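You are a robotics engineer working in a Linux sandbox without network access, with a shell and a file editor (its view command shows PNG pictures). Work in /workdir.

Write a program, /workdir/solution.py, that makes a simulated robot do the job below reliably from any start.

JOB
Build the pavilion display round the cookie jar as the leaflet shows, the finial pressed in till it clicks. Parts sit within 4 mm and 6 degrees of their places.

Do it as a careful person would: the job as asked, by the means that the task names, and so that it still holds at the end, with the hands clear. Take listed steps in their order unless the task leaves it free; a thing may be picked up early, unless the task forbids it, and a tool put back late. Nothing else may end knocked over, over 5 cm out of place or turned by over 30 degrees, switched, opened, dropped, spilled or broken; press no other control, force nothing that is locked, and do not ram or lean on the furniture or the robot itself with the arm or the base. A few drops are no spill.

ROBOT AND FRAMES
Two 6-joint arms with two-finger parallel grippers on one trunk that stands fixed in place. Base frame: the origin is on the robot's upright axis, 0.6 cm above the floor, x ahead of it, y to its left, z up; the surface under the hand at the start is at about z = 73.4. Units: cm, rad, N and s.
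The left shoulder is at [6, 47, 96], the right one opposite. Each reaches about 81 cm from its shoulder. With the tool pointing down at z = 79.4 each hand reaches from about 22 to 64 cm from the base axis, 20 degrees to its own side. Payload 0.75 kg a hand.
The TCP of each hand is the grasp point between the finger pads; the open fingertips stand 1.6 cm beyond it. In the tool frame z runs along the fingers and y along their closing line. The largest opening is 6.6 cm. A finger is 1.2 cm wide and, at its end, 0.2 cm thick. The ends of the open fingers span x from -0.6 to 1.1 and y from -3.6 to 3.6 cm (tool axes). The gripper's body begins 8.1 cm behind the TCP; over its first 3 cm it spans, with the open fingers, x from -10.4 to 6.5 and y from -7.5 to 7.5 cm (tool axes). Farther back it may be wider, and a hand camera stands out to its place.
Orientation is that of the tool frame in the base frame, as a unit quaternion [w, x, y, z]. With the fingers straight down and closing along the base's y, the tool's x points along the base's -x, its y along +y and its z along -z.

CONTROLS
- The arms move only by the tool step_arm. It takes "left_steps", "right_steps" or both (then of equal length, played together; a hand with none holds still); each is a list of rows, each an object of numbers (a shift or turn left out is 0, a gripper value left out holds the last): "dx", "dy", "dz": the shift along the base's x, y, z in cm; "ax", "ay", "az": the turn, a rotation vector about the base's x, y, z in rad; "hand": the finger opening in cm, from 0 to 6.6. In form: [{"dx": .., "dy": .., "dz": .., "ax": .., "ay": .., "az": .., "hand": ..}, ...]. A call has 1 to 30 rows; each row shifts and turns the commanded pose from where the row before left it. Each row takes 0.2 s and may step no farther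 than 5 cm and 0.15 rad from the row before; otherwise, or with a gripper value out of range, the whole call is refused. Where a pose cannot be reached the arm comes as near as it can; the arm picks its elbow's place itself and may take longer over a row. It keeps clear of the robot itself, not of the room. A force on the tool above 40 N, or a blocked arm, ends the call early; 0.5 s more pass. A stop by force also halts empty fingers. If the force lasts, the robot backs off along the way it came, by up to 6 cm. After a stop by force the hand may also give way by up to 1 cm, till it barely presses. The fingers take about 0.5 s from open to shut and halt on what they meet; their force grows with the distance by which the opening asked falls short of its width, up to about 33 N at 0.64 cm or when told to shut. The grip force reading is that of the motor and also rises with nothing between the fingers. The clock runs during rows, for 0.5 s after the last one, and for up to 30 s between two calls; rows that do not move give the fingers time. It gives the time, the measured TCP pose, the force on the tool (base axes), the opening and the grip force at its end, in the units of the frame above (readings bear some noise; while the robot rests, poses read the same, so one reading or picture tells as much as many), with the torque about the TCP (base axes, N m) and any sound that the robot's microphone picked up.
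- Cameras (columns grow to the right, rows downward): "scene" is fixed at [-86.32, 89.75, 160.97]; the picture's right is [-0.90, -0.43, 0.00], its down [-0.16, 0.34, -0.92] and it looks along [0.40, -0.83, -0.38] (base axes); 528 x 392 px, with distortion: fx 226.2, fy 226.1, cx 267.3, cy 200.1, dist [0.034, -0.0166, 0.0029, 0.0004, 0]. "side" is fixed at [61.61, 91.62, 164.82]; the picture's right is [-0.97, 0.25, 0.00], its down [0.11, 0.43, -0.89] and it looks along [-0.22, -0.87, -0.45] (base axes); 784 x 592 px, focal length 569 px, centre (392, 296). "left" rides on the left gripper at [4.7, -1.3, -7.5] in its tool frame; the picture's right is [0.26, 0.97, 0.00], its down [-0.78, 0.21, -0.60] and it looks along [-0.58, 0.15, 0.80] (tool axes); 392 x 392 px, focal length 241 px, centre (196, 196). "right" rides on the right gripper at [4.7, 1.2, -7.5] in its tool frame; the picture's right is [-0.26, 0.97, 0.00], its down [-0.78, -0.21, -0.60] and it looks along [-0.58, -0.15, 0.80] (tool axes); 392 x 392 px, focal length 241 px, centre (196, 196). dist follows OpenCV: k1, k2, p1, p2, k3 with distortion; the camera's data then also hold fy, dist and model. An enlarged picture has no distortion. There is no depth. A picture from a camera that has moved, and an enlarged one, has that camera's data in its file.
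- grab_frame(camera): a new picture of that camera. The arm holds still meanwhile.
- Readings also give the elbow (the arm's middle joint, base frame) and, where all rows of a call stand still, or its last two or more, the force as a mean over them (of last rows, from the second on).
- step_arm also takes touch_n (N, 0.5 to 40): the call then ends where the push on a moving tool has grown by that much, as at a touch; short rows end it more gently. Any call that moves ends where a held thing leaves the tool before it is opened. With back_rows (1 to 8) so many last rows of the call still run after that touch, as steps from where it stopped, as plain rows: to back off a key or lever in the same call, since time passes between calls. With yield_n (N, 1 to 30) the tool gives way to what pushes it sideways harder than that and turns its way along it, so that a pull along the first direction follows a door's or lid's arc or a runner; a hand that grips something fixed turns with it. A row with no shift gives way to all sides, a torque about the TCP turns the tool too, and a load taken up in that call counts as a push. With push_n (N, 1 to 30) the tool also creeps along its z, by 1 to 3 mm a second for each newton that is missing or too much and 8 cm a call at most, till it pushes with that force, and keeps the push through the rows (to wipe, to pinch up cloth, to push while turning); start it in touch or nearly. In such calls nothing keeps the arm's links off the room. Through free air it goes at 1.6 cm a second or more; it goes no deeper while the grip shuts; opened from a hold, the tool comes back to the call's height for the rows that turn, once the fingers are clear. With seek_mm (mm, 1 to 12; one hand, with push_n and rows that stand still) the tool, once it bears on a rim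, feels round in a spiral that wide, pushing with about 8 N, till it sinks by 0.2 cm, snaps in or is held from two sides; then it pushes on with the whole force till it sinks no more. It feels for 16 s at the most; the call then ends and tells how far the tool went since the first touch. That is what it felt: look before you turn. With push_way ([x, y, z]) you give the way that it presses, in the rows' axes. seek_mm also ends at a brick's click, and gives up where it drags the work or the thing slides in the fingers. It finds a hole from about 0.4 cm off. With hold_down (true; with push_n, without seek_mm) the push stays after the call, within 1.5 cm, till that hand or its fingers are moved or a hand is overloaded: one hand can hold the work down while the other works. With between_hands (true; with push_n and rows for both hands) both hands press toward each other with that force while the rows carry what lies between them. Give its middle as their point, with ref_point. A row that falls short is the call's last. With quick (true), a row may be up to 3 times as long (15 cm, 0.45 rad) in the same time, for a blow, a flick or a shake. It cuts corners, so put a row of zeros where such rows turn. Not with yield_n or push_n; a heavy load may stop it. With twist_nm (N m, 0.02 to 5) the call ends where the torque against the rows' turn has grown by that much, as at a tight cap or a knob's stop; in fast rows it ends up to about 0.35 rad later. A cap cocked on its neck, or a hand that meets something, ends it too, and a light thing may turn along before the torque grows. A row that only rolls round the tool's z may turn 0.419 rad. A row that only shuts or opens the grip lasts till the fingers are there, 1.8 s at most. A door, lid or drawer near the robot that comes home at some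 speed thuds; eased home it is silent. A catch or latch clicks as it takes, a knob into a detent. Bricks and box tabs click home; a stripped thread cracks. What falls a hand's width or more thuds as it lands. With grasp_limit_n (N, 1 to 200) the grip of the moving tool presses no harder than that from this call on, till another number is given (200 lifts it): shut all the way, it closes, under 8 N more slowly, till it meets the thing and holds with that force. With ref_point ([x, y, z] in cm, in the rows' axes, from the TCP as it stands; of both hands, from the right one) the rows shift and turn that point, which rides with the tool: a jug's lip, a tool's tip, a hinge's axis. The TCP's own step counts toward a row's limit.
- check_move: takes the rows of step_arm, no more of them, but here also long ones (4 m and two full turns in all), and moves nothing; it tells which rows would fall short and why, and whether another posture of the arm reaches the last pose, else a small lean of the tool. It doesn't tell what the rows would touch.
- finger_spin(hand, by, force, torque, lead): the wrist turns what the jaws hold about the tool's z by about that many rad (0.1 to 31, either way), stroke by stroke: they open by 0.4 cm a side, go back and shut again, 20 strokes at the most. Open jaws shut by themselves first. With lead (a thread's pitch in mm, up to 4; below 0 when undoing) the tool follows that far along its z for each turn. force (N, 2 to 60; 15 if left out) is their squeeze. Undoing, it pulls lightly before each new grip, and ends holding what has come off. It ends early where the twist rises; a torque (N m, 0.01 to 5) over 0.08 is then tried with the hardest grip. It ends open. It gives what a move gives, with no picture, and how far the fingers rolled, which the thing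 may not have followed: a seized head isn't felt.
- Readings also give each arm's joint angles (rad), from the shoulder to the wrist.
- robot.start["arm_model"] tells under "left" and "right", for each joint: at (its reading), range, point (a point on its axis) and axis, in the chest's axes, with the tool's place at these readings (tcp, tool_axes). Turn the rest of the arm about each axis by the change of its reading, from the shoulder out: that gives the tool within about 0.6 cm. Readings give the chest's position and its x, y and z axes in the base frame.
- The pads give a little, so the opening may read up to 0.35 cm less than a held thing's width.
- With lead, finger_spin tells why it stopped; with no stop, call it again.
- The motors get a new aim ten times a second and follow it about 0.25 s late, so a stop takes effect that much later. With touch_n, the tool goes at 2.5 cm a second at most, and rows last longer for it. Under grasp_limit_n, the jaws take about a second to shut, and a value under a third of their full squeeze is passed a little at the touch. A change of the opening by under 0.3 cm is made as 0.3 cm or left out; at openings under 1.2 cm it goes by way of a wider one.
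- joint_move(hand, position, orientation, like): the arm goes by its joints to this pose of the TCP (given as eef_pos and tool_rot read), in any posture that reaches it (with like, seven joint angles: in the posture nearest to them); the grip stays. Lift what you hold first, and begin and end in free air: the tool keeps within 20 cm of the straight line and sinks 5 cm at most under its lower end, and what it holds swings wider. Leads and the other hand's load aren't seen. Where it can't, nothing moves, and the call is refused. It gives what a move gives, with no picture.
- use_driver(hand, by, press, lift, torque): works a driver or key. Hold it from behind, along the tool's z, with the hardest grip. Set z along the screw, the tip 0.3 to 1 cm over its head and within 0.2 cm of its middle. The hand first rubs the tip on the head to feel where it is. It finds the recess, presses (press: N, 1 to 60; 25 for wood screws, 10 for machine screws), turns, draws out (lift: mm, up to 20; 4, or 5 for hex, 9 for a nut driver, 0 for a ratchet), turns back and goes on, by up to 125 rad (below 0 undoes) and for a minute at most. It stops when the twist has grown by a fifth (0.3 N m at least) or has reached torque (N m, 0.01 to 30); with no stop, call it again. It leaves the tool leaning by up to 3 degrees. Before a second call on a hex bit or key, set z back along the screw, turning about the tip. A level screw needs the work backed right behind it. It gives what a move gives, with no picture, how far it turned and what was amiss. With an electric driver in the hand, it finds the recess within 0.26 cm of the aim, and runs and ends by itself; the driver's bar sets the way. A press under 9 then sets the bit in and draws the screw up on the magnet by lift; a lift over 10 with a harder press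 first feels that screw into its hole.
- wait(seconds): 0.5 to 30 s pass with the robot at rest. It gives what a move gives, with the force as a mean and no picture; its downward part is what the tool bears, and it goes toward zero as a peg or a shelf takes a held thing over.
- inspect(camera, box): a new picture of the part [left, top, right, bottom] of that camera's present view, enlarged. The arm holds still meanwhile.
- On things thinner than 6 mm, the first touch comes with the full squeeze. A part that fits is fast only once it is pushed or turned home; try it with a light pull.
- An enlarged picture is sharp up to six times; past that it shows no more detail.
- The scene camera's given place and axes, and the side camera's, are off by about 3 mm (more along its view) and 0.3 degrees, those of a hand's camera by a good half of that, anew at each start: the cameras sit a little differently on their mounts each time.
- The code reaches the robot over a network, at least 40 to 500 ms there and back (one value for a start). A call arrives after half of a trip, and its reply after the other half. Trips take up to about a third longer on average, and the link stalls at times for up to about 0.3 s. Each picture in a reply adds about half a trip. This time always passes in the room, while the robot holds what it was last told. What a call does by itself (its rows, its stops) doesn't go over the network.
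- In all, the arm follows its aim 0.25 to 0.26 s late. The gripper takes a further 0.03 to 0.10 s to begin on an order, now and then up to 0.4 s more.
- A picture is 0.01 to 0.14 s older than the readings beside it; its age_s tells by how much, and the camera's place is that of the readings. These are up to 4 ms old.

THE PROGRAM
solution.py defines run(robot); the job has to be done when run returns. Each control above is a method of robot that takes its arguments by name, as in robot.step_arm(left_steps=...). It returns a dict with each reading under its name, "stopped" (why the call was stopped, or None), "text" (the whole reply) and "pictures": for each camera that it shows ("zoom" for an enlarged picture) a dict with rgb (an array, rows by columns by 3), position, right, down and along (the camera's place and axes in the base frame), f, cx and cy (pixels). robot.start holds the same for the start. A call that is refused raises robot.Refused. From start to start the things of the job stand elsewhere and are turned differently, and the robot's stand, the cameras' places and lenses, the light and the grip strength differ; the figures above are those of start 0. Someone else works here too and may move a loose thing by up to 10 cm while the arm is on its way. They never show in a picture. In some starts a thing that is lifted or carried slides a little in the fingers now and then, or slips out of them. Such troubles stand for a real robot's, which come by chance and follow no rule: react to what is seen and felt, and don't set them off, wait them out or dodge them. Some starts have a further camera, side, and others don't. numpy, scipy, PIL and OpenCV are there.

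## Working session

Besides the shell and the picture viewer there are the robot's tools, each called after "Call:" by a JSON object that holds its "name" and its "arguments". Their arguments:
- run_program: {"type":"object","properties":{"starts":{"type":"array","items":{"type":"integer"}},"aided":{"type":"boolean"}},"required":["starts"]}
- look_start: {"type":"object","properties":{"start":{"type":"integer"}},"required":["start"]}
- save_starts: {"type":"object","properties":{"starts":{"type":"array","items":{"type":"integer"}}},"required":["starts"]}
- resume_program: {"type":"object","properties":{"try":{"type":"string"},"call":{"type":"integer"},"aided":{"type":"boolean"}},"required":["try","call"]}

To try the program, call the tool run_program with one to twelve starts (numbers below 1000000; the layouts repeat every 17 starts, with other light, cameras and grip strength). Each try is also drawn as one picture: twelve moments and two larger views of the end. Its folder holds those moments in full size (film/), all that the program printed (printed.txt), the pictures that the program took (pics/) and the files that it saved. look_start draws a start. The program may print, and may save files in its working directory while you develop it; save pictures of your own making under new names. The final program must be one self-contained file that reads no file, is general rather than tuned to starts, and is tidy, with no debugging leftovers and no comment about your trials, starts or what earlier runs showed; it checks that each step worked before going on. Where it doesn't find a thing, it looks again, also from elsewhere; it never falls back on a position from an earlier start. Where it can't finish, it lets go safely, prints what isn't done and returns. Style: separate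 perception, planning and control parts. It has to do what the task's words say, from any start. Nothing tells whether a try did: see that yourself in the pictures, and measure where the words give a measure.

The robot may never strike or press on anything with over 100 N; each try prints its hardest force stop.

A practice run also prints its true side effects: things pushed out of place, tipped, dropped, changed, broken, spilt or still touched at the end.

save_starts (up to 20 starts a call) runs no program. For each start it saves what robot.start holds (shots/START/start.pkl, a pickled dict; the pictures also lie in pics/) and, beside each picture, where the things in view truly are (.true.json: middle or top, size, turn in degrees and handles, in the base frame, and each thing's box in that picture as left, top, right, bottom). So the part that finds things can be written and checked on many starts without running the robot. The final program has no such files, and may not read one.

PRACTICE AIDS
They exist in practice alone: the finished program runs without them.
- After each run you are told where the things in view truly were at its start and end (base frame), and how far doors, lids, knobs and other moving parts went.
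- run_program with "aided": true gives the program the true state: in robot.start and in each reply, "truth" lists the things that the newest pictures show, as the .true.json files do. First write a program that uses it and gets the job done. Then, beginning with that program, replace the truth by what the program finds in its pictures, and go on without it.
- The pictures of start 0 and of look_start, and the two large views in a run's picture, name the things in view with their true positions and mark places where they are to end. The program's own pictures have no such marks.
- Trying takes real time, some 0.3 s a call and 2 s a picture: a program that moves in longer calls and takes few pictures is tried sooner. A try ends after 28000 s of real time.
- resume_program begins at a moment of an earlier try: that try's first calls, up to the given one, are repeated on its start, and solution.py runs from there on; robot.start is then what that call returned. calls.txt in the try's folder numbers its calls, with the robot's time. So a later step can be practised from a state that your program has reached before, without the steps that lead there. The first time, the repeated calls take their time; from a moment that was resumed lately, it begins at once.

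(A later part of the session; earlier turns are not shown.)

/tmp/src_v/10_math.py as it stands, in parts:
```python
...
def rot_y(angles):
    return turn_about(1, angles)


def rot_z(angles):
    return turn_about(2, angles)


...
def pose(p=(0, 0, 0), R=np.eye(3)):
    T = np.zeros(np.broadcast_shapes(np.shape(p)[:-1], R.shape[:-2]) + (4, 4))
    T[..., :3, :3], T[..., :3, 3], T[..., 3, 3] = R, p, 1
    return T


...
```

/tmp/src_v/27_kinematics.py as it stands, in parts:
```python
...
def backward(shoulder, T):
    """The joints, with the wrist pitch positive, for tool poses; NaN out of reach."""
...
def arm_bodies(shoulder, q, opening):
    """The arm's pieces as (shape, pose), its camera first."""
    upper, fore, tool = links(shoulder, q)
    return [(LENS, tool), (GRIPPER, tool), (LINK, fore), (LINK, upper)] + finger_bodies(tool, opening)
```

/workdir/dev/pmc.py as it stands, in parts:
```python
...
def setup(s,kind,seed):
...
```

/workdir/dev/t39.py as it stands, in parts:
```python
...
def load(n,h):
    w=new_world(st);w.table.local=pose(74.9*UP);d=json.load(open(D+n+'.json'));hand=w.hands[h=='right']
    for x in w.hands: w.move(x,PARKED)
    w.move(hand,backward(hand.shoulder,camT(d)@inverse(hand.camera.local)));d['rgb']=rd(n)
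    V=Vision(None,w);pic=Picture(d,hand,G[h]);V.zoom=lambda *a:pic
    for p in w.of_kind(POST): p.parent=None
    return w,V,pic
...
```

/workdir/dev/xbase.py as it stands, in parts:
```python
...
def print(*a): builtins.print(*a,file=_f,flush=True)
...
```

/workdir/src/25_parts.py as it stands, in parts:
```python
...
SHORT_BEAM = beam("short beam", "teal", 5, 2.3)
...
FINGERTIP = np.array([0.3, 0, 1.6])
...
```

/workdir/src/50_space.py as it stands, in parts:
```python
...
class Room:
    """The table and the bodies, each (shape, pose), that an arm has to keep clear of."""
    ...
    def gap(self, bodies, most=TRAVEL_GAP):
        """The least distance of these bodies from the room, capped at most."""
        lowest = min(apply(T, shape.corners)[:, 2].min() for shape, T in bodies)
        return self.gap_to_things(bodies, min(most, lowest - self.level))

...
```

Call:
{"name": "run_program", "arguments": {"starts": [582828,983449,181213,937009,705986,470654,138156,59303,372454,918561,116334,646653]}}

```text
start 582828: the program ran to its end; ended at 1097 s after 758 calls; force stops 0; side effects: none; picture: runs/031_start582828/film.png
truly, at the start (base frame, cm): pavilion plinth middle [52.3, -35.3, 75.5], turned 176.0 degrees; post middle [30.6, 12.1, 82.6], turned -89.0 degrees; post middle [30.7, 7.6, 82.6], turned -89.0 degrees; post middle [30.8, 3.1, 82.6], turned -89.0 degrees; post middle [30.8, -1.4, 82.6], turned -89.0 degrees; cookie jar middle [35.8, -34.7, 76.9], turned -91.0 degrees; long beam middle [48.8, -13.9, 74.9], turned -125.0 degrees; long beam middle [54.8, 4.7, 74.9], turned 68.0 degrees; short beam middle [28.7, -22.1, 74.9], turned -103.0 degrees; short beam middle [66.9, -15.3, 74.9], turned 127.0 degrees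; wide roof middle [49.2, -63.9, 76.8], turned 111.0 degrees; steep roof middle [28.1, -51.2, 78.6], turned -152.0 degrees; finial middle [52.7, 8.0, 74.9], turned -125.0 degrees; post holder middle [30.8, 3.1, 75.3], turned -89.0 degrees
truly, at the end (base frame, cm): pavilion plinth middle [52.3, -35.3, 75.5], turned 176.0 degrees; post middle [45.0, -41.1, 83.0], turned -93.0 degrees; post middle [45.6, -31.1, 83.0], turned -152.0 degrees; post middle [59.6, -31.9, 83.0], turned -135.0 degrees; cookie jar middle [52.2, -36.4, 78.9], turned -96.0 degrees; long beam middle [52.6, -31.5, 87.7], turned 177.0 degrees; wide roof middle [52.3, -36.5, 92.7], turned 176.0 degrees; steep roof middle [52.3, -36.5, 98.2], turned 176.0 degrees; finial middle [52.3, -36.5, 104.0], turned 154.0 degrees
The pavilion is built, and the finial has clicked in.

start 983449: the program ran to its end; ended at 1083 s after 833 calls; force stops 0; side effects: none; picture: runs/031_start983449/film.png
truly, at the start (base frame, cm): pavilion plinth middle [44.0, -13.3, 75.8], turned 4.0 degrees; post middle [33.2, 25.9, 83.0], turned -82.0 degrees; post middle [33.9, 21.4, 83.0], turned -82.0 degrees; post middle [34.5, 17.0, 83.0], turned -82.0 degrees; post middle [35.2, 12.5, 83.0], turned -82.0 degrees; cookie jar middle [61.6, -14.0, 77.3], turned -99.0 degrees; long beam middle [59.2, 13.1, 75.2], turned 166.0 degrees; long beam middle [44.9, 30.9, 75.2], turned 135.0 degrees; short beam middle [56.2, 29.2, 75.2], turned -57.0 degrees; short beam middle [54.5, 3.9, 75.2], turned 23.0 degrees; wide roof middle [60.1, -40.9, 77.1], turned 108.0 degrees; steep roof middle [40.7, -39.4, 79.0], turned -103.0 degrees; finial middle [38.6, 16.5, 75.2], turned -87.0 degrees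; post holder middle [34.5, 17.0, 75.6], turned -82.0 degrees
truly, at the end (base frame, cm): pavilion plinth middle [44.0, -13.3, 75.8], turned 4.0 degrees; post middle [36.6, -7.5, 83.4], turned -43.0 degrees; post middle [37.2, -17.5, 83.4], turned 4.0 degrees; post middle [51.2, -16.6, 83.4], turned -58.0 degrees; post middle [50.6, -6.6, 83.4], turned -130.0 degrees; cookie jar middle [44.0, -12.0, 79.3], turned -130.0 degrees; long beam middle [44.3, -17.1, 88.0], turned -176.0 degrees; long beam middle [43.6, -7.1, 88.0], turned 4.0 degrees; short beam middle [36.9, -12.5, 89.6], turned -86.0 degrees; short beam middle [50.9, -11.6, 89.6], turned 94.0 degrees; wide roof middle [43.8, -12.1, 93.1], turned -176.0 degrees; steep roof middle [43.8, -12.1, 98.6], turned -177.0 degrees; finial middle [43.8, -12.1, 104.3], turned 115.0 degrees
The pavilion is built, and the finial has clicked in.

start 181213: the program ran to its end; ended at 1308 s after 740 calls; force stops 0; side effects: none; picture: runs/031_start181213/film.png
truly, at the start (base frame, cm): pavilion plinth middle [39.1, -27.3, 76.0], turned -164.0 degrees; post middle [32.2, 13.7, 83.1], turned -80.0 degrees; post middle [32.9, 9.2, 83.1], turned -80.0 degrees; post middle [33.6, 4.8, 83.1], turned -80.0 degrees; post middle [34.4, 0.4, 83.1], turned -80.0 degrees; cookie jar middle [61.5, -29.3, 77.4], turned -35.0 degrees; long beam middle [36.5, -11.5, 75.4], turned -10.0 degrees; long beam middle [51.0, 5.8, 75.4], turned -106.0 degrees; short beam middle [58.5, 3.2, 75.4], turned 93.0 degrees; short beam middle [63.4, -13.2, 75.4], turned 110.0 degrees; wide roof middle [50.0, -56.8, 77.3], turned 71.0 degrees; steep roof middle [30.4, -51.7, 79.1], turned 24.0 degrees; finial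 middle [43.4, 14.9, 75.4], turned 165.0 degrees; post holder middle [33.6, 4.8, 75.8], turned -80.0 degrees; pavilion leaflet middle [78.0, -52.2, 87.8], turned -90.0 degrees
truly, at the end (base frame, cm): pavilion plinth middle [39.1, -27.3, 76.0], turned -164.0 degrees; post middle [34.1, -35.1, 83.5], turned -73.0 degrees; post middle [31.4, -25.5, 83.5], turned -59.0 degrees; post middle [47.6, -31.4, 83.5], turned -105.0 degrees; post middle [44.9, -21.7, 83.5], turned -118.0 degrees; cookie jar middle [39.5, -28.4, 79.4], turned -58.0 degrees; long beam middle [38.2, -23.6, 88.1], turned 16.0 degrees; long beam middle [40.8, -33.2, 88.1], turned 15.0 degrees; short beam middle [32.8, -30.3, 89.7], turned 106.0 degrees; short beam middle [46.3, -26.5, 89.7], turned -74.0 degrees; wide roof middle [39.5, -28.4, 93.2], turned 15.0 degrees; steep roof middle [39.5, -28.4, 98.7], turned 15.0 degrees; finial middle [39.5, -28.4, 104.4], turned 172.0 degrees
Trying again, because the long beam is not where it was.
The pavilion is built, and the finial has clicked in.

start 937009: the program ran to its end; ended at 880 s after 542 calls; force stops 0; side effects: none; picture: runs/031_start937009/film.png
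truly, at the start (base frame, cm): pavilion plinth middle [50.3, -6.2, 76.3], turned -91.0 degrees; post middle [39.0, 28.4, 83.4], turned -95.0 degrees; post middle [38.7, 24.0, 83.4], turned -95.0 degrees; post middle [38.3, 19.5, 83.4], turned -95.0 degrees; post middle [37.9, 15.0, 83.4], turned -95.0 degrees; cookie jar middle [50.5, -24.2, 77.7], turned 38.0 degrees; long beam middle [36.4, -8.9, 75.7], turned 83.0 degrees; long beam middle [60.3, 11.8, 75.7], turned -29.0 degrees; short beam middle [67.9, -11.4, 75.7], turned -65.0 degrees; short beam middle [59.4, 26.5, 75.7], turned -108.0 degrees; wide roof middle [55.8, -50.2, 77.6], turned -47.0 degrees; steep roof middle [35.0, -39.2, 79.4], turned -115.0 degrees; finial middle [31.4, -11.5, 75.7], turned -71.0 degrees; post holder middle [38.3, 19.5, 76.1], turned -95.0 degrees
truly, at the end (base frame, cm): pavilion plinth middle [50.3, -6.2, 76.3], turned -91.0 degrees; post middle [46.7, 0.9, 83.8], turned -62.0 degrees; post middle [46.4, -13.1, 83.9], turned 27.0 degrees; post middle [56.7, 0.6, 83.8], turned 118.0 degrees; post middle [56.4, -13.4, 83.9], turned -149.0 degrees; cookie jar middle [51.6, -6.2, 79.7], turned 19.0 degrees; long beam middle [56.5, -6.3, 88.5], turned 88.0 degrees; long beam middle [46.6, -6.1, 88.5], turned 88.0 degrees; short beam middle [72.7, -7.1, 75.7], turned -69.0 degrees; short beam middle [51.8, 0.7, 90.1], turned -1.0 degrees; wide roof middle [55.8, -50.2, 77.6], turned -47.0 degrees; steep roof middle [35.0, -39.2, 79.4], turned -115.0 degrees; finial middle [31.4, -11.5, 75.7], turned -71.0 degrees
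Trying again, because the short beam is not where it was.
Trying again, because no short beam can be brought to its seat.
Trying again, because no short beam can be brought to its seat.
Trying again, because no short beam can be brought to its seat.
Trying again, because no short beam can be brought to its seat.
Trying again, because no short beam can be brought to its seat.
Trying again, because no short beam can be brought to its seat.
Stopped, because no short beam can be brought to its seat. Not done: short beam, wide roof, steep roof, finial, the click.

start 705986: the program ran to its end; ended at 1044 s after 751 calls; force stops 0; side effects: none; picture: runs/031_start705986/film.png
truly, at the start (base frame, cm): pavilion plinth middle [39.1, -27.3, 75.4], turned -164.0 degrees; post middle [32.2, 13.7, 82.5], turned -80.0 degrees; post middle [32.9, 9.2, 82.5], turned -80.0 degrees; post middle [33.6, 4.8, 82.5], turned -80.0 degrees; post middle [34.4, 0.4, 82.5], turned -80.0 degrees; cookie jar middle [61.5, -29.3, 76.8], turned -35.0 degrees; long beam middle [36.5, -11.5, 74.8], turned -10.0 degrees; long beam middle [51.0, 5.8, 74.8], turned -106.0 degrees; short beam middle [58.5, 3.2, 74.8], turned 93.0 degrees; short beam middle [63.4, -13.2, 74.8], turned 110.0 degrees; wide roof middle [50.0, -56.8, 76.7], turned 71.0 degrees; steep roof middle [30.4, -51.7, 78.5], turned 24.0 degrees; finial middle [43.4, 14.9, 74.8], turned 165.0 degrees; post holder middle [33.6, 4.8, 75.2], turned -80.0 degrees
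truly, at the end (base frame, cm): pavilion plinth middle [39.1, -27.3, 75.4], turned -164.0 degrees; post middle [34.0, -35.1, 82.9], turned -58.0 degrees; post middle [31.4, -25.5, 82.9], turned -58.0 degrees; post middle [47.5, -31.4, 82.9], turned -134.0 degrees; post middle [44.8, -21.7, 82.9], turned -118.0 degrees; cookie jar middle [39.5, -28.4, 78.8], turned -33.0 degrees; long beam middle [38.1, -23.6, 87.6], turned 16.0 degrees; long beam middle [40.8, -33.2, 87.6], turned 16.0 degrees; short beam middle [32.6, -30.3, 89.1], turned 106.0 degrees; short beam middle [46.2, -26.5, 89.1], turned -74.0 degrees; wide roof middle [39.4, -28.5, 92.6], turned 16.0 degrees; steep roof middle [39.4, -28.6, 98.1], turned 16.0 degrees; finial middle [39.4, -28.6, 103.9], turned -170.0 degrees
The pavilion is built, and the finial has clicked in.

start 470654: the program ran to its end; ended at 1212 s after 850 calls; force stops 0; side effects: none; picture: runs/031_start470654/film.png
truly, at the start (base frame, cm): pavilion plinth middle [55.8, -15.6, 74.4], turned 85.0 degrees; post middle [30.6, 16.4, 81.6], turned -90.0 degrees; post middle [30.6, 11.9, 81.6], turned -90.0 degrees; post middle [30.6, 7.4, 81.6], turned -90.0 degrees; post middle [30.6, 2.9, 81.6], turned -90.0 degrees; cookie jar middle [39.2, -40.4, 75.9], turned -137.0 degrees; long beam middle [34.3, 31.0, 73.8], turned -1.0 degrees; long beam middle [52.6, 14.2, 73.8], turned 107.0 degrees; short beam middle [44.5, 4.6, 73.8], turned 72.0 degrees; short beam middle [68.9, 15.9, 73.8], turned -71.0 degrees; wide roof middle [55.1, -45.0, 75.7], turned 95.0 degrees; steep roof middle [39.4, -26.3, 77.6], turned -80.0 degrees; finial middle [39.9, 20.1, 73.8], turned -62.0 degrees; post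 holder middle [30.6, 7.4, 74.2], turned -90.0 degrees
truly, at the end (base frame, cm): pavilion plinth middle [55.8, -15.6, 74.4], turned 85.0 degrees; post middle [49.1, -22.0, 82.0], turned 175.0 degrees; post middle [59.0, -22.8, 82.0], turned -158.0 degrees; post middle [60.2, -8.9, 82.0], turned -142.0 degrees; post middle [50.2, -8.1, 82.0], turned -107.0 degrees; cookie jar middle [54.6, -15.5, 77.9], turned 164.0 degrees; long beam middle [49.6, -15.1, 86.6], turned -95.0 degrees; long beam middle [59.7, -15.8, 86.6], turned 85.0 degrees; short beam middle [55.2, -8.4, 88.2], turned -5.0 degrees; short beam middle [54.1, -22.4, 88.2], turned 176.0 degrees; wide roof middle [54.6, -15.5, 91.7], turned 85.0 degrees; steep roof middle [54.5, -15.5, 97.1], turned -95.0 degrees; finial middle [54.5, -15.5, 102.9], turned -105.0 degrees
The pavilion is built, and the finial has clicked in.

start 138156: the program ran to its end; ended at 1121 s after 842 calls; force stops 0; side effects: none; picture: runs/031_start138156/film.png
truly, at the start (base frame, cm): pavilion plinth middle [54.1, -0.3, 75.5], turned -102.0 degrees; post middle [28.6, 29.5, 82.7], turned -76.0 degrees; post middle [29.7, 25.1, 82.7], turned -76.0 degrees; post middle [30.8, 20.7, 82.7], turned -76.0 degrees; post middle [31.9, 16.4, 82.7], turned -76.0 degrees; cookie jar middle [55.9, -19.1, 77.0], turned 123.0 degrees; long beam middle [37.0, -0.5, 74.9], turned 103.0 degrees; long beam middle [47.8, 33.4, 74.9], turned 114.0 degrees; short beam middle [46.0, 20.6, 74.9], turned 102.0 degrees; short beam middle [71.3, 21.7, 74.9], turned -120.0 degrees; wide roof middle [67.4, -33.5, 76.8], turned -78.0 degrees; steep roof middle [45.1, -32.4, 78.7], turned -19.0 degrees; finial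 middle [35.1, -15.9, 74.9], turned -26.0 degrees; post holder middle [30.8, 20.7, 75.3], turned -76.0 degrees
truly, at the end (base frame, cm): pavilion plinth middle [51.6, 1.5, 75.5], turned -101.0 degrees; post middle [59.0, 7.3, 83.1], turned -10.0 degrees; post middle [46.6, -4.6, 83.1], turned -24.0 degrees; post middle [49.1, 9.1, 83.1], turned -73.0 degrees; post middle [56.4, -6.5, 83.1], turned -97.0 degrees; cookie jar middle [52.8, 1.4, 79.0], turned -176.0 degrees; long beam middle [57.7, 0.5, 87.7], turned 79.0 degrees; long beam middle [47.8, 2.2, 87.7], turned -101.0 degrees; short beam middle [51.5, -5.5, 89.3], turned 170.0 degrees; short beam middle [54.1, 8.3, 89.3], turned 169.0 degrees; wide roof middle [52.8, 1.3, 92.8], turned -101.0 degrees; steep roof middle [52.7, 1.3, 98.2], turned 80.0 degrees; finial middle [52.7, 1.3, 104.0], turned -97.0 degrees; post holder middle [30.7, 20.8, 75.3], turned -76.0 degrees
The wide roof has slipped out of the fingers.
Trying again, because the right arm stopped short.
The steep roof has slipped out of the fingers.
Trying again, because the right arm stopped short.
The pavilion is built, and the finial has clicked in.

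start 59303: the program ran to its end; ended at 1040 s after 731 calls; force stops 0; side effects: none; picture: runs/031_start59303/film.png
truly, at the start (base frame, cm): pavilion plinth middle [46.1, -2.8, 76.0], turned -178.0 degrees; post middle [27.3, 29.2, 83.1], turned -68.0 degrees; post middle [29.0, 25.0, 83.1], turned -68.0 degrees; post middle [30.6, 20.8, 83.1], turned -68.0 degrees; post middle [32.3, 16.6, 83.1], turned -68.0 degrees; cookie jar middle [37.9, -45.5, 77.4], turned 88.0 degrees; long beam middle [38.9, 26.2, 75.4], turned 93.0 degrees; long beam middle [45.6, 22.5, 75.4], turned -81.0 degrees; short beam middle [62.7, 9.9, 75.4], turned 65.0 degrees; short beam middle [65.1, 25.9, 75.4], turned 38.0 degrees; wide roof middle [55.0, -46.9, 77.3], turned 105.0 degrees; steep roof middle [44.3, -26.1, 79.1], turned 162.0 degrees; finial middle [41.4, 32.8, 75.4], turned -55.0 degrees; post holder middle [30.6, 20.8, 75.8], turned -68.0 degrees
truly, at the end (base frame, cm): pavilion plinth middle [46.1, -2.8, 76.0], turned -178.0 degrees; cookie jar middle [46.2, -3.9, 79.4], turned 58.0 degrees; wide roof middle [46.2, -4.0, 93.3], turned -178.0 degrees; steep roof middle [46.2, -4.0, 98.7], turned 2.0 degrees; finial middle [46.2, -4.0, 104.5], turned -38.0 degrees; post holder middle [30.6, 20.8, 75.8], turned -68.0 degrees
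The pavilion is built, and the finial has clicked in.

start 372454: the program ran to its end; ended at 1017 s after 746 calls; force stops 0; side effects: none; picture: runs/031_start372454/film.png
truly, at the start (base frame, cm): pavilion plinth middle [35.9, -26.2, 76.0], turned -1.0 degrees; post middle [29.7, 7.1, 83.2], turned -91.0 degrees; post middle [29.6, 2.6, 83.2], turned -91.0 degrees; post middle [29.6, -1.9, 83.2], turned -91.0 degrees; post middle [29.5, -6.4, 83.2], turned -91.0 degrees; cookie jar middle [30.0, -47.4, 77.5], turned -59.0 degrees; long beam middle [63.6, -23.4, 75.4], turned -45.0 degrees; long beam middle [66.8, -5.1, 75.4], turned 74.0 degrees; short beam middle [51.2, -9.2, 75.4], turned -138.0 degrees; short beam middle [51.1, 4.2, 75.4], turned 7.0 degrees; wide roof middle [51.8, -57.6, 77.3], turned 54.0 degrees; steep roof middle [29.7, -62.7, 79.2], turned 153.0 degrees; finial middle [52.1, -33.4, 75.4], turned 107.0 degrees; post holder middle [29.6, -1.9, 75.8], turned -91.0 degrees
truly, at the end (base frame, cm): pavilion plinth middle [36.0, -26.2, 76.0], turned -1.0 degrees; post middle [28.9, -29.9, 83.6], turned -163.0 degrees; post middle [29.0, -19.9, 83.6], turned -104.0 degrees; post middle [43.1, -20.1, 83.6], turned -138.0 degrees; post middle [42.9, -30.1, 83.6], turned -120.0 degrees; cookie jar middle [36.1, -25.0, 79.5], turned -29.0 degrees; long beam middle [36.0, -30.0, 88.2], turned 179.0 degrees; long beam middle [36.1, -20.0, 88.2], turned 179.0 degrees; wide roof middle [35.9, -25.1, 93.3], turned -1.0 degrees; steep roof middle [35.9, -25.1, 98.8], turned 179.0 degrees; finial middle [35.9, -25.1, 104.5], turned -166.0 degrees
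The pavilion is built, and the finial has clicked in.

start 918561: the program ran to its end; ended at 1259 s after 800 calls; force stops 0; side effects: none; picture: runs/031_start918561/film.png
truly, at the start (base frame, cm): pavilion plinth middle [52.3, -35.3, 75.1], turned 176.0 degrees; post middle [30.6, 12.1, 82.3], turned -89.0 degrees; post middle [30.7, 7.6, 82.3], turned -89.0 degrees; post middle [30.8, 3.1, 82.3], turned -89.0 degrees; post middle [30.8, -1.4, 82.3], turned -89.0 degrees; cookie jar middle [35.8, -34.7, 76.6], turned -91.0 degrees; long beam middle [48.8, -13.9, 74.5], turned -125.0 degrees; long beam middle [54.8, 4.7, 74.5], turned 68.0 degrees; short beam middle [28.7, -22.1, 74.5], turned -103.0 degrees; short beam middle [66.9, -15.3, 74.5], turned 127.0 degrees; wide roof middle [49.2, -63.9, 76.4], turned 111.0 degrees; steep roof middle [28.1, -51.2, 78.3], turned -152.0 degrees; finial middle [52.7, 8.0, 74.5], turned -125.0 degrees; post holder middle [30.8, 3.1, 74.9], turned -89.0 degrees
truly, at the end (base frame, cm): pavilion plinth middle [52.3, -35.3, 75.1], turned 176.0 degrees; post middle [44.9, -41.0, 82.7], turned -93.0 degrees; post middle [45.6, -31.1, 82.7], turned -152.0 degrees; post middle [58.9, -41.9, 82.7], turned -137.0 degrees; post middle [59.6, -32.0, 82.7], turned -137.0 degrees; cookie jar middle [52.3, -36.5, 78.6], turned -107.0 degrees; long beam middle [52.6, -31.5, 87.3], turned 176.0 degrees; long beam middle [52.0, -41.5, 87.3], turned -4.0 degrees; short beam middle [59.3, -36.9, 88.9], turned 86.0 degrees; short beam middle [45.2, -36.0, 88.9], turned -94.0 degrees; wide roof middle [52.3, -36.5, 92.4], turned 176.0 degrees; steep roof middle [52.3, -36.4, 97.9], turned 176.0 degrees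; finial middle [52.3, -36.4, 103.6], turned 171.0 degrees
Trying again, because the short beam is not where it was.
The pavilion is built, and the finial has clicked in.

start 116334: the program ran to its end; ended at 1147 s after 822 calls; force stops 0; side effects: none; picture: runs/031_start116334/film.png
truly, at the start (base frame, cm): pavilion plinth middle [50.3, -6.2, 75.3], turned -91.0 degrees; post middle [39.0, 28.4, 82.4], turned -95.0 degrees; post middle [38.7, 24.0, 82.4], turned -95.0 degrees; post middle [38.3, 19.5, 82.4], turned -95.0 degrees; post middle [37.9, 15.0, 82.4], turned -95.0 degrees; cookie jar middle [50.5, -24.2, 76.7], turned 38.0 degrees; long beam middle [36.4, -8.9, 74.7], turned 83.0 degrees; long beam middle [60.3, 11.8, 74.7], turned -29.0 degrees; short beam middle [67.9, -11.4, 74.7], turned -65.0 degrees; short beam middle [59.4, 26.5, 74.7], turned -108.0 degrees; wide roof middle [55.8, -50.2, 76.6], turned -47.0 degrees; steep roof middle [35.0, -39.2, 78.4], turned -115.0 degrees; finial middle [31.4, -11.5, 74.7], turned -71.0 degrees; post holder middle [38.3, 19.5, 75.1], turned -95.0 degrees
truly, at the end (base frame, cm): pavilion plinth middle [50.3, -6.2, 75.3], turned -92.0 degrees; post middle [46.3, -13.1, 82.8], turned 149.0 degrees; post middle [56.7, 0.6, 82.8], turned -49.0 degrees; post middle [46.7, 0.9, 82.8], turned -78.0 degrees; post middle [56.3, -13.4, 82.8], turned -93.0 degrees; cookie jar middle [51.5, -6.2, 78.7], turned 20.0 degrees; long beam middle [56.5, -6.3, 87.5], turned 88.0 degrees; short beam middle [51.7, 0.9, 89.0], turned 178.0 degrees; short beam middle [51.3, -13.2, 89.0], turned -1.0 degrees; wide roof middle [51.6, -6.2, 92.5], turned 88.0 degrees; steep roof middle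 [51.6, -6.2, 98.0], turned 88.0 degrees; finial middle [51.6, -6.2, 103.8], turned -91.0 degrees
The pavilion is built, and the finial has clicked in.

start 646653: the program ran to its end; ended at 1368 s after 872 calls; force stops 0; side effects: none; picture: runs/031_start646653/film.png
truly, at the start (base frame, cm): pavilion plinth middle [47.1, -12.7, 74.9], turned -178.0 degrees; post middle [28.3, 19.2, 82.0], turned -68.0 degrees; post middle [30.0, 15.0, 82.0], turned -68.0 degrees; post middle [31.6, 10.9, 82.0], turned -68.0 degrees; post middle [33.3, 6.7, 82.0], turned -68.0 degrees; cookie jar middle [38.9, -55.5, 76.3], turned 88.0 degrees; long beam middle [39.9, 16.2, 74.3], turned 93.0 degrees; long beam middle [46.6, 12.6, 74.3], turned -81.0 degrees; short beam middle [63.7, -0.1, 74.3], turned 65.0 degrees; short beam middle [66.1, 15.9, 74.3], turned 38.0 degrees; wide roof middle [56.0, -56.9, 76.2], turned 105.0 degrees; steep roof middle [45.3, -36.1, 78.0], turned 162.0 degrees; finial middle [42.4, 22.9, 74.3], turned -55.0 degrees; post holder middle [31.6, 10.9, 74.7], turned -68.0 degrees
truly, at the end (base frame, cm): pavilion plinth middle [47.1, -12.7, 74.9], turned -178.0 degrees; post middle [39.9, -9.2, 82.4], turned -7.0 degrees; post middle [40.3, -19.1, 82.4], turned -41.0 degrees; cookie jar middle [47.2, -13.9, 78.3], turned 125.0 degrees; wide roof middle [47.0, -13.8, 92.2], turned -178.0 degrees; steep roof middle [46.9, -13.8, 97.6], turned -178.0 degrees; finial middle [46.9, -13.8, 103.4], turned -33.0 degrees
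The long beam has slipped out of the fingers.
Trying again, because the left arm stopped short.
The pavilion is built, and the finial has clicked in.
```

```bash
cd /workdir; grep -v " see \|glide\|settle\|misfit\|anchor" runs/031_start937009/out.txt | cut -c1-150 | sed -n 1,22p; cat src/27_kinematics.py | sed -n 1,54p; sed -n 66,82p src/25_parts.py; cat dev/pmc.py dev/mc.sh
```

```text
[11]   LOSE wide
[18]   LOSE wide
[34]   LOSE short1
[47] SURVEYED 74.87 [array([ 2.4, -0.1, -0.3, -6.8,  2. , -0.7]), array([ 1.1, -0.2,  0.4, -3.6,  0.6, -1.5])] lost []
[47] PICK jar right cost 0.4 lean 0.30>0.30 open 6.6 at [ 50.14 -24.59  77.72] to plinth [ 0. -0.  2.] t=75 real=84 cpu=13
[60]   held 5.24
[63] SET jar right cost 0.4 lean 0.30>0.30 open 6.6 at [ 50.22 -24.57  79.18] to plinth [ 0. -0.  2.] t=98 real=97 cpu=14
[87]   letgo [ 0.05  0.05 -0.09]
[94]   DONE [-0.02  0.04  0.01  0.   -0.    0.  ]
[94] DRAW short0 right [ 67.62 -11.76  75.71] [-7.26 -3.36  0.  ] lean 0.80
[97]   LOSE short0
[98] SETBACK the short beam is not where it was
[98] PICK post2 left cost 2.4 lean 0.75>0.75 open 3.8 at [37.87 19.16 83.47] to plinth [-7.   5.   2.8] t=152 real=265 cpu=46
[115]   held 1.52
[119] SET post2 left cost 2.4 lean 0.75>0.75 open 3.8 at [37.94 19.03 86.31] to plinth [-7.   5.   2.8] t=206 real=290 cpu=46
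[151]   letgo [ 0.06 -0.06 -0.01]
[161]   DONE [ 0.02 -0.    0.    0.    0.    0.  ]
[161] PICK post0 left cost 0.8 lean 0.45>0.45 open 3.8 at [38.56 28.16 83.52] to plinth [-7.  -5.   2.8] t=266 real=340 cpu=48
[178]   held 1.52
[183] SET post0 left cost 0.8 lean 0.44>0.45 open 3.8 at [38.65 28.31 86.41] to plinth [-7.  -5.   2.8] t=303 real=360 cpu=49
[208]   letgo [-0.04 -0.07 -0.04]
[218]   DONE [ 0.03 -0.01  0.    0.    0.   -0.  ]
# =============================================================================
# Models: kinematics. Joints: waist, shoulder, elbow, forearm roll, wrist pitch, tool roll
# =============================================================================

UPPER_ARM, FOREARM, HAND_LENGTH = np.array([5.95, 0, 30.0]), 30.0, 19.98
UPPER_LENGTH, UPPER_BEND = norm(UPPER_ARM), np.arctan2(UPPER_ARM[0], UPPER_ARM[2])


def links(shoulder, q):
    """The poses of the upper arm, the forearm and the tool."""
    upper = rot_z(q[0]) @ rot_y(q[1])
    fore = upper @ rot_y(q[2])
    tool = fore @ rot_z(q[3]) @ rot_y(q[4]) @ rot_z(q[5])
    elbow = shoulder + upper @ UPPER_ARM
    return (pose(shoulder, upper @ rot_y(UPPER_BEND)), pose(elbow, fore),
            pose(elbow + FOREARM * fore[:, 2] + HAND_LENGTH * tool[:, 2], tool))


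def forward(shoulder, q):
    return links(shoulder, q)[2]


def backward(shoulder, T):
    """The joints, with the wrist pitch positive, for tool poses; NaN out of reach."""
    wrist = withdrawn(T, HAND_LENGTH)[..., :3, 3] - shoulder
    cosine = (norm(wrist) ** 2 - UPPER_LENGTH ** 2 - FOREARM ** 2) / (2 * UPPER_LENGTH * FOREARM)
    bend = np.arccos(np.where(np.abs(cosine) < 1, cosine, np.nan))
    waist, elbow = heading(wrist), bend + UPPER_BEND
    lift = (np.arctan2(norm(wrist[..., :2]), wrist[..., 2]) - UPPER_BEND
            - np.arctan2(FOREARM * np.sin(bend), UPPER_LENGTH + FOREARM * np.cos(bend)))
    M = rot_y(-lift - elbow) @ rot_z(-waist) @ T[..., :3, :3]
    return np.stack([waist, lift, elbow, heading(M[..., 2]), np.arccos(np.clip(M[..., 2, 2], -1, 1)),
                     np.arctan2(M[..., 2, 1], -M[..., 2, 0])], -1)


def joint_twists(shoulder, q, point):
    """The twist about a point that each joint makes, one to a column."""
    upper, fore, tool = links(shoulder, q)
    wrist = withdrawn(tool, HAND_LENGTH)[:3, 3]
    pivots = np.array([shoulder, shoulder, fore[:3, 3], wrist, wrist, wrist])
    axes = np.array([UP, upper[:3, 1], fore[:3, 1], fore[:3, 2], fore[:3, :3] @ rot_z(q[3]) @ Y, tool[:3, 2]])
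    return np.hstack([np.cross(axes, point - pivots), axes]).T


def finger_bodies(tool, opening):
    return [(shape, shifted(tool, side * opening / 2 * tool[:3, 1])) for side, shape in FINGERS.items()]


def arm_bodies(shoulder, q, opening):
    """The arm's pieces as (shape, pose), its camera first."""
    upper, fore, tool = links(shoulder, q)
    return [(LENS, tool), (GRIPPER, tool), (LINK, fore), (LINK, upper)] + finger_bodies(tool, opening)


                Solid(np.vstack([grid((-21, 21), (-9.2, 9.7), [0]), grid((-21, 21), [6], [26])]))],
               spacing=1.2)
JAR = Kind("cookie jar",
           [Turned([(0, 2.6), (4.62, 2.6)]), Turned([(4.62, 2.75), (5.57, 2.75), (5.7, 2.67)], "teal")],
           rests=(np.eye(4), lying(2.6, -0.03)), turns=ALL_ROUND,
           grips=[Grip((0, 0, 5.1), (Y, -Y), 5.5, 1.5, 0.9)], lead=0.8, play=0.1)
POST = Kind("post",
            [Turned([(-1.6, 0.4), (-1.4, 0.54), (0, 0.54)], "wood"),
             Turned([(0, 1.27), (0.39, 1.27), (1.38, 0.97)], "dark"),
             Turned([(1.38, 0.81), (10, 0.81)], "wood"),
             Turned([(10, 0.345), (13.6, 0.345), (13.9, 0.18)], "pale")],
            rests=[lying(1.32, 0.052)], turns=ALL_ROUND,
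            grips=[Grip((0, 0, 8.3), (Y, -Y), 1.6, 1.3, 1.3)], mates=[(0, 0, -1.6)], lead=1.6, play=0.1)
LONG_BEAM = beam("long beam", "red", 7, 3.9)
SHORT_BEAM = beam("short beam", "teal", 5, 2.3)
BEAMS = (LONG_BEAM, SHORT_BEAM)
WIDE_ROOF = Kind("wide roof",
import psim,lib,builtins,copy
from psim import *
lib.print=lambda *a:0
K={k.name[:2]:k for k in STEPS}
def setup(s,kind,seed):
    class R: start=pickle.load(open(f'../shots/{s}/start.pkl','rb'))
    B=Builder(R);rng=np.random.default_rng(seed*100+s);w=B.world;fillworld(w,s,rng)
    if s in(2,14): B.persist(B.site_plinth)
    for k in itertools.takewhile(lambda k:k is not kind,STEPS):
        for p,seat in zip(w.of_kind(k),STEPS[k]): w.put(p,w.plinth,w.plinth.world@seat,w.IN_SEAT);p.seat=seat
    p=w.of_kind(kind)[rng.integers(len(w.of_kind(kind)))];tree=cKDTree(np.vstack([q.skin[q.skin[:,2]<w.level+8] for q in w.parts if q is not p and q.known]+[w.brink])[:,:2])
    for _ in range(500):
        m=p.middle;T=pose(m+rot_z(rng.uniform(0,6.3))@X*rng.uniform(4,10),rot_z(rng.uniform(-1.3,1.3) if kind is FINIAL else rng.uniform(-.5,.5)))@shifted(p.world,-m)
        if tree.query(apply(T,kind.skin)[:,:2])[0].min()>1: break
    w.put_on_table(p,T,0,0);return B,w,p
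if __name__=='__main__':
  kinds,seeds=sys.argv[1].split(','),eval(sys.argv[2])
  for s in map(int,sys.argv[3:]):
    for kn in kinds:
      for seed in seeds:
        B,w,p=setup(s,K[kn],seed);o.clear();S.clear();m=p.middle;t0=time.time();B.SETBACKS_PER_STEP=2
        try:
            for r in reversed(range(len(STEPS[p.kind]))): B.persist(B.fill,p.kind,r)
            ok='ok'
        except Setback: ok='FAIL'
        print(s,kn,seed,ok,f'{time.time()-t0:.0f}s',m[:2].round(),apply(inverse(w.plinth.world),m)[:2].round(),[round(norm((m-h.shoulder)[:2])) for h in w.hands],' '.join(o),flush=True)
(python pmc.py $1 "$2" 0 2 4 6 8 10 12 15 16 > /tmp/a.txt 2>&1 & python pmc.py $1 "$2" 1 3 5 7 9 11 13 14 > /tmp/b.txt 2>&1; wait); sort -n /tmp/a.txt /tmp/b.txt > $3; awk '{print $2,$4}' $3 | sort | uniq -c; grep FAIL $3 | cut -c1-170
```

```bash
cd /workdir/dev; grep -n "def beam" -A12 ../src/25_parts.py; cat > t45.py <<'EOF'
from pmc import *
# farthest horizontal distance at which the fingertips can bear, for heights above the table
B,w,p=setup(3,SHORT_BEAM,0);hand=w.hands[1];print(hand.shoulder,w.level)
room=Room(w.level,[])
for h in (1.3,1.6,1.9):
  for lo,pl in ((.58,.3),(.45,.3),(.45,.2),(.35,.2)):
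    out=[]
    for lean in (.8,.85,.9,.95,1.0,1.05,1.1):
      best=0
      for roll in (0,):
        for d in np.arange(70,82,.1):
            T=pose(np.r_[hand.shoulder[:2]+(d,0),w.level+h],rot_y(np.pi-lean)@rot_z(roll))@pose(-FINGERTIP-.5*X);q=backward(hand.shoulder,T)
            if q[2]>lo and q[4]>pl and abs(q[3])<1 and q[1]<1.195 and room.gap(arm_bodies(hand.shoulder,q,0))>.4: best=max(best,d);qq=q
      out.append(f'{best:.1f}({qq[1]:.2f},{qq[2]:.2f},{qq[4]:.2f})' if best else '-')
    print(h,lo,pl,*out)
EOF
python t45.py; python - <<'EOF'
import pickle
s=pickle.load(open('/workdir/shots/3/start.pkl','rb'));print(s['arm_model']['right']['range'])
EOF
```

```text
45:def beam(name, colour, half_span, lead):
46-    return Kind(name, [Block(loft((-0.78, half_span + 1.48, 0.78), (0.78, half_span + 1.48, 0.78)), colour)],
47-                [Hole((x, 0, 0.78 * side), 0.4, 0.09, side) for x, side in grid((-half_span, half_span), (-1, 1))],
48-                rests=pose(0.8 * UP, rot_x([0, np.pi / 2])),
49-                turns=np.concatenate([HALF_TURNS, HALF_TURNS @ pose(R=rot_x(np.pi))]),
50-                grips=[Grip((x, 0, 0), (Y, -Y, UP, -UP), 1.6, 1.2, 1.0) for x in (0, 3 - half_span, half_span - 3)],
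51-                mates=grid((-half_span, half_span), [0], [0]), lead=lead, play=0.12)
52-
53-
54-def lying(height, slope=0.0):
55-    return pose(height * UP, rot_y(np.pi / 2 + slope))
56-
57-
[  6. -47.  96.] 74.39999999999999
1.3 0.58 0.3 73.2(1.19,0.73,0.42) 73.7(1.19,0.75,0.35) - - - - -
1.3 0.45 0.3 73.2(1.19,0.73,0.42) 73.7(1.19,0.75,0.35) - - - - -
1.3 0.45 0.2 73.2(1.19,0.73,0.42) 73.7(1.19,0.75,0.35) 74.1(1.19,0.78,0.27) - - - -
1.3 0.35 0.2 73.2(1.19,0.73,0.42) 73.7(1.19,0.75,0.35) 74.1(1.19,0.78,0.27) - - - -
1.6 0.58 0.3 73.3(1.19,0.72,0.43) 73.8(1.19,0.74,0.36) - - - - -
1.6 0.45 0.3 73.3(1.19,0.72,0.43) 73.8(1.19,0.74,0.36) - - - - -
1.6 0.45 0.2 73.3(1.19,0.72,0.43) 73.8(1.19,0.74,0.36) 74.2(1.19,0.77,0.28) - - - -
1.6 0.35 0.2 73.3(1.19,0.72,0.43) 73.8(1.19,0.74,0.36) 74.2(1.19,0.77,0.28) - - - -
1.9 0.58 0.3 73.4(1.19,0.71,0.44) 73.9(1.19,0.73,0.37) - - - - -
1.9 0.45 0.3 73.4(1.19,0.71,0.44) 73.9(1.19,0.73,0.37) - - - - -
1.9 0.45 0.2 73.4(1.19,0.71,0.44) 73.9(1.19,0.73,0.37) 74.3(1.19,0.76,0.29) 74.6(1.19,0.80,0.21) - - -
1.9 0.35 0.2 73.4(1.19,0.71,0.44) 73.9(1.19,0.73,0.37) 74.3(1.19,0.76,0.29) 74.6(1.19,0.80,0.21) - - -
[[-3.05433, 3.05433], [-1.81514, 1.22173], [0.0, 0.0], [0.03491, 3.10669], [-3.05433, 3.05433], [-1.8326, 2.19911], [-3.05433, 3.05433]]
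```

```bash
cd /workdir; cat src/10_math.py; sed -n 1,135p src/25_parts.py
```

```text
"""Builds the pavilion display round the cookie jar. Units: cm, rad, N and s.

Perception fits models of the kit to the pictures of the hands' cameras, and learns the arms' own errors with them.
Planning picks the hand, the grasp, the route and the viewpoint for each part.
Control moves the arms; one hand sets a part in while the other's camera watches.
"""
import itertools
from collections import Counter, namedtuple
from contextlib import suppress

import cv2
import numpy as np
from scipy.linalg import block_diag
from scipy.optimize import linear_sum_assignment
from scipy.spatial import ConvexHull, cKDTree
from scipy.spatial.transform import Rotation

# =============================================================================
# Geometry: poses are 4 x 4 matrices, twists are (shift, rotation vector)
# =============================================================================

X, Y, UP = np.eye(3)


def turn_about(axis, angles):
    """Rotation matrices about the coordinate axis with this index."""
    i, j = (axis + 1) % 3, (axis + 2) % 3
    R = np.zeros(np.shape(angles) + (3, 3))
    R[..., axis, axis] = 1
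    R[..., i, i] = R[..., j, j] = np.cos(angles)
    R[..., j, i] = np.sin(angles)
    R[..., i, j] = -R[..., j, i]
    return R


def rot_x(angles):
    return turn_about(0, angles)


def rot_y(angles):
    return turn_about(1, angles)


def rot_z(angles):
    return turn_about(2, angles)


def rot(vector):
    return cv2.Rodrigues(np.array(vector, float))[0]


def rotvec(R):
    return Rotation.from_matrix(R).as_rotvec()


def swing(a, b):
    """The least rotation that takes direction a to direction b."""
    return rot(unit(np.cross(a, b)) * angle_between(a, b))


def pose(p=(0, 0, 0), R=np.eye(3)):
    T = np.zeros(np.broadcast_shapes(np.shape(p)[:-1], R.shape[:-2]) + (4, 4))
    T[..., :3, :3], T[..., :3, 3], T[..., 3, 3] = R, p, 1
    return T


def inverse(T):
    return np.linalg.inv(T)


def apply(T, points):
    return np.asarray(points, float) @ T[:3, :3].T + T[:3, 3]


def shifted(T, shift):
    return pose(T[..., :3, 3] + shift, T[..., :3, :3])


def withdrawn(T, distance):
    """T moved back along its own z."""
    return shifted(T, -np.asarray(distance)[..., None] * T[..., :3, 2])


def twisted(T, twist):
    """T shifted, and turned about its own origin, in its parent's axes."""
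    return pose(T[:3, 3] + twist[:3], rot(twist[3:]) @ T[:3, :3])


def twist_to(A, B):
    """The twist that takes A to B."""
    return np.r_[B[:3, 3] - A[:3, 3], rotvec(B[:3, :3] @ A[:3, :3].T)]


def spread(shift, turn):
    """The covariance of a twist with these standard deviations (one each, or one per axis)."""
    return np.diag(np.r_[np.broadcast_to(shift, 3), np.broadcast_to(turn, 3)] ** 2 + 1e-9)


def norm(v):
    return np.linalg.norm(v, axis=-1)


def unit(v):
    v = np.asarray(v, float)
    return v / np.maximum(norm(v), 1e-9)[..., None]


def heading(v):
    return np.arctan2(v[..., 1], v[..., 0])


def angle_between(a, b):
    return np.arccos(np.clip((unit(a) * unit(b)).sum(-1), -1, 1))


def around(count):
    return np.arange(count) * 2 * np.pi / count


def grid(*axes):
    """All combinations of the values on these axes, one to a row."""
    return np.array(list(itertools.product(*axes)), float)


def first(candidates):
    return next(filter(None, candidates), None)


def beyond(value, limit):
    return np.maximum(value - limit, 0)


# =============================================================================
# Models: the kit and the robot
# =============================================================================

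# A place to hold a part by: a point, the closing lines through it, the width there, how far the
# fingertips go past the point, and the greatest lean of the tool from the upright. A rough grip may
# turn the part in the fingers, so it serves only to lay the part down elsewhere.
Grip = namedtuple("Grip", "point lines width depth lean rough", defaults=[False])

HALF_TURNS = pose(R=rot_z(around(2)))
ALL_ROUND = pose(R=rot_z(around(24)))
PIN_PLACES = grid((-7, 7), (-5, 5), [0])


class Kind(Shape):
    """A kind of thing on the table, and how it is handled.

    rests: the ways it can lie on the table. turns: the turns that leave it as it was.
    mates: its points that enter the seat. lead: how far it goes in.
    play: how far off the mates may be as it starts in.
    """

    def __init__(self, name, solids, holes=(), rests=(np.eye(4),), turns=(np.eye(4),),
                 grips=(), mates=((0, 0, 0),), lead=0.0, play=0.0, spacing=0.6):
        super().__init__(solids, holes, spacing)
        self.name, self.grips, self.lead, self.play = name, grips, lead, play
        self.rests, self.turns, self.mates = np.array(rests), np.array(turns), np.array(mates, float)
        self.round = turns is ALL_ROUND

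    def nearest_copy(self, T, like):
        """Of the poses that look the same as T, the one that is turned least from like."""
        if self.round:
            return pose(T[:3, 3], swing(like[:3, 2], T[:3, 2]) @ like[:3, :3])
        return max(T @ self.turns, key=lambda copy: np.trace(like[:3, :3].T @ copy[:3, :3]))

    def resting(self, T, level):
        """The pose that a part comes to rest in when it is let go on the table at about T."""
        copy, rest = max(itertools.product(T @ self.turns, self.rests),
                         key=lambda pair: pair[0][2, :3] @ pair[1][2, :3])
        M = copy[:3, :3] @ rest[:3, :3].T
        rest = pose(level * UP, rot_z(np.arctan2(M[1, 0] - M[0, 1], M[0, 0] + M[1, 1]))) @ rest
        return shifted(rest, (apply(T, self.middle) - apply(rest, self.middle)) * (1, 1, 0))


def beam(name, colour, half_span, lead):
    return Kind(name, [Block(loft((-0.78, half_span + 1.48, 0.78), (0.78, half_span + 1.48, 0.78)), colour)],
                [Hole((x, 0, 0.78 * side), 0.4, 0.09, side) for x, side in grid((-half_span, half_span), (-1, 1))],
                rests=pose(0.8 * UP, rot_x([0, np.pi / 2])),
                turns=np.concatenate([HALF_TURNS, HALF_TURNS @ pose(R=rot_x(np.pi))]),
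                grips=[Grip((x, 0, 0), (Y, -Y, UP, -UP), 1.6, 1.2, 1.0) for x in (0, 3 - half_span, half_span - 3)],
                mates=grid((-half_span, half_span), [0], [0]), lead=lead, play=0.12)


def lying(height, slope=0.0):
    return pose(height * UP, rot_y(np.pi / 2 + slope))


PLINTH = Kind("plinth",
              [Block(loft((0.24, 9.98, 7.975), (2.8, 9.98, 7.975)), "wood"),
               Solid(loft((0, 3.1, 10.4), (1.1, 3.1, 10.4), (1.9, 3.1, 9.2)))],
              [Hole(p + 2.8 * UP, 0.61, 0.08) for p in PIN_PLACES], turns=HALF_TURNS)
HOLDER = Kind("post holder", [Block(loft((0, 11.5, 2.96), (2.4, 11.5, 2.96)), "pale")],
              [Hole((9, 0, 2.4), 0.35, 0.08)])
LEAFLET = Kind("leaflet",
               [Block(np.vstack([grid((-21, 21), (-9.6, -9.3), [0.1]), grid((-21, 21), (5.8, 6.1), [26.4])]), "paper"),
                Solid(np.vstack([grid((-21, 21), (-9.2, 9.7), [0]), grid((-21, 21), [6], [26])]))],
               spacing=1.2)
JAR = Kind("cookie jar",
           [Turned([(0, 2.6), (4.62, 2.6)]), Turned([(4.62, 2.75), (5.57, 2.75), (5.7, 2.67)], "teal")],
           rests=(np.eye(4), lying(2.6, -0.03)), turns=ALL_ROUND,
           grips=[Grip((0, 0, 5.1), (Y, -Y), 5.5, 1.5, 0.9)], lead=0.8, play=0.1)
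POST = Kind("post",
            [Turned([(-1.6, 0.4), (-1.4, 0.54), (0, 0.54)], "wood"),
             Turned([(0, 1.27), (0.39, 1.27), (1.38, 0.97)], "dark"),
             Turned([(1.38, 0.81), (10, 0.81)], "wood"),
             Turned([(10, 0.345), (13.6, 0.345), (13.9, 0.18)], "pale")],
            rests=[lying(1.32, 0.052)], turns=ALL_ROUND,
            grips=[Grip((0, 0, 8.3), (Y, -Y), 1.6, 1.3, 1.3)], mates=[(0, 0, -1.6)], lead=1.6, play=0.1)
LONG_BEAM = beam("long beam", "red", 7, 3.9)
SHORT_BEAM = beam("short beam", "teal", 5, 2.3)
BEAMS = (LONG_BEAM, SHORT_BEAM)
WIDE_ROOF = Kind("wide roof",
                 [Block(loft((0, 10, 8), (0.97, 10, 8)), "wood"),
                  Hip(loft((0.97, 10.6, 8.6), (3.55, 5, 3.97))),
                  Block(loft((3.53, 2.58, 1.79), (5.14, 2.58, 1.79), (5.35, 2.36, 1.57)), "pale"),
                  *ribs((1.06, 10.6, 8.6), (3.46, 5, 3.97), 0.15)],
                 [Hole(p, 0.42, 0.1, -1) for p in PIN_PLACES], turns=HALF_TURNS,
                 grips=[Grip((0, 0, 4.65), (Y, -Y), 3.6, 0.7, 0.8), Grip((0, 0, 4.65), (X, -X), 5.2, 0.7, 0.8)],
                 mates=PIN_PLACES, lead=0.7, play=0.13)
STEEP_ROOF = Kind("steep roof",
                  [Block(loft((0, 4.09, 3.09), (2.12, 4.09, 3.09)), "wood"),
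                   Hip(loft((2.12, 5.1, 4.125), (7.5, 2.53, 0.77))),
                   Block(loft((7.5, 2.72, 0.725), (9.1, 2.72, 0.725)), "ridge"),
                   *ribs((2.26, 5.1, 4.125), (7.47, 2.53, 0.77), 0.155)],
                  [Hole((0, 0, 9.1), 0.305, 0.08)], turns=HALF_TURNS,
                  rests=(np.eye(4), pose(4.85 * UP, rot_x(2.05)), lying(5.68, 0.355)),
                  grips=[Grip((0, 0, 8.5), (Y, -Y), 1.5, 0.7, 0.8), Grip((0, 0, 8.4), (X, -X), 5.45, 0.7, 0.9)],
                  mates=loft((0, 2.6, 1.8)), lead=1.8, play=0.12)
FINIAL = Kind("finial",
              [Turned([(-1, 0.18), (-0.85, 0.275), (0, 0.275)], "gold"),
               Turned([(0, 0.69), (0.3, 0.69), (0.5, 0.48)], "gold"),
               Turned([(0.5, 0.48), (0.9, 0.79), (1.9, 0.79), (2.6, 0.28)], "gold"),
               Turned([(2.6, 0.28), (3.4, 0.07)], "gold")],
              rests=[lying(0.8)], turns=ALL_ROUND,
              grips=[Grip((0, 0, 1.4), (Y, -Y), 1.6, 0.6, 1.1),
                     *(Grip((0, 0, 1.4), rot_x(slant + around(2)) @ Y, 1.8, 0.6, 0.9, rough=True)
                       for slant in (-0.4, 0.4, -0.8, 0.8)),
                     *(Grip((0, y, 1.2), (UP, -UP), 4.4, 0.6, 0.9, rough=True) for y in (-0.2, 0.2))],
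              mates=[(0, 0, -1)], lead=1.0, play=0.07, spacing=0.3)
# Fingers that straddle the finial's spike, a little above its shoulder.
STRADDLE = Grip((0, 0, 3.7), (Y, -Y), 0.8, 1.1, 1.5)

KIT = (PLINTH, LEAFLET, WIDE_ROOF, STEEP_ROOF, HOLDER, POST, POST, POST, POST,
       LONG_BEAM, LONG_BEAM, SHORT_BEAM, SHORT_BEAM, JAR, FINIAL)
# Kinds whose outline does not tell which way round they lie.
TOLD_BY_HOLES = (HOLDER, *BEAMS)
# Parts that are long enough to come to lie with one end up on another thing.
PROPPABLE = (POST, *BEAMS, WIDE_ROOF, STEEP_ROOF)
HOLDER_SEATS = pose(grid((-9, -4.5, 0, 4.5), [0], [2.4]))
# The leaflet's steps in their order: a kind of part, and its seats in the plinth's frame.
STEPS = {JAR: pose([(0, 0, 2.0)]),
         POST: pose(PIN_PLACES + 2.8 * UP),
         LONG_BEAM: pose(grid([0], (-5, 5), [13.6])),
         SHORT_BEAM: pose(grid((-7, 7), [0], [15.2]), rot_z(np.pi / 2)),
         WIDE_ROOF: pose([(0, 0, 16.0)]),
         STEEP_ROOF: pose([(0, 0, 19.6)]),
         FINIAL: pose([(0, 0, 28.7)])}

# The kind of part whose pin, tenon or hole takes each kind.
BEARERS = {LONG_BEAM: POST, SHORT_BEAM: POST, WIDE_ROOF: POST, STEEP_ROOF: WIDE_ROOF, FINIAL: STEEP_ROOF}

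WIDEST = 6.6
FINGERTIP = np.array([0.3, 0, 1.6])
# The outward normals of a finger's end and of its two narrow sides.
FINGER_EDGES = np.array([(0, 0, 1), (-5.2, 0, 1.8), (5.2, 0, 1.1)])
```

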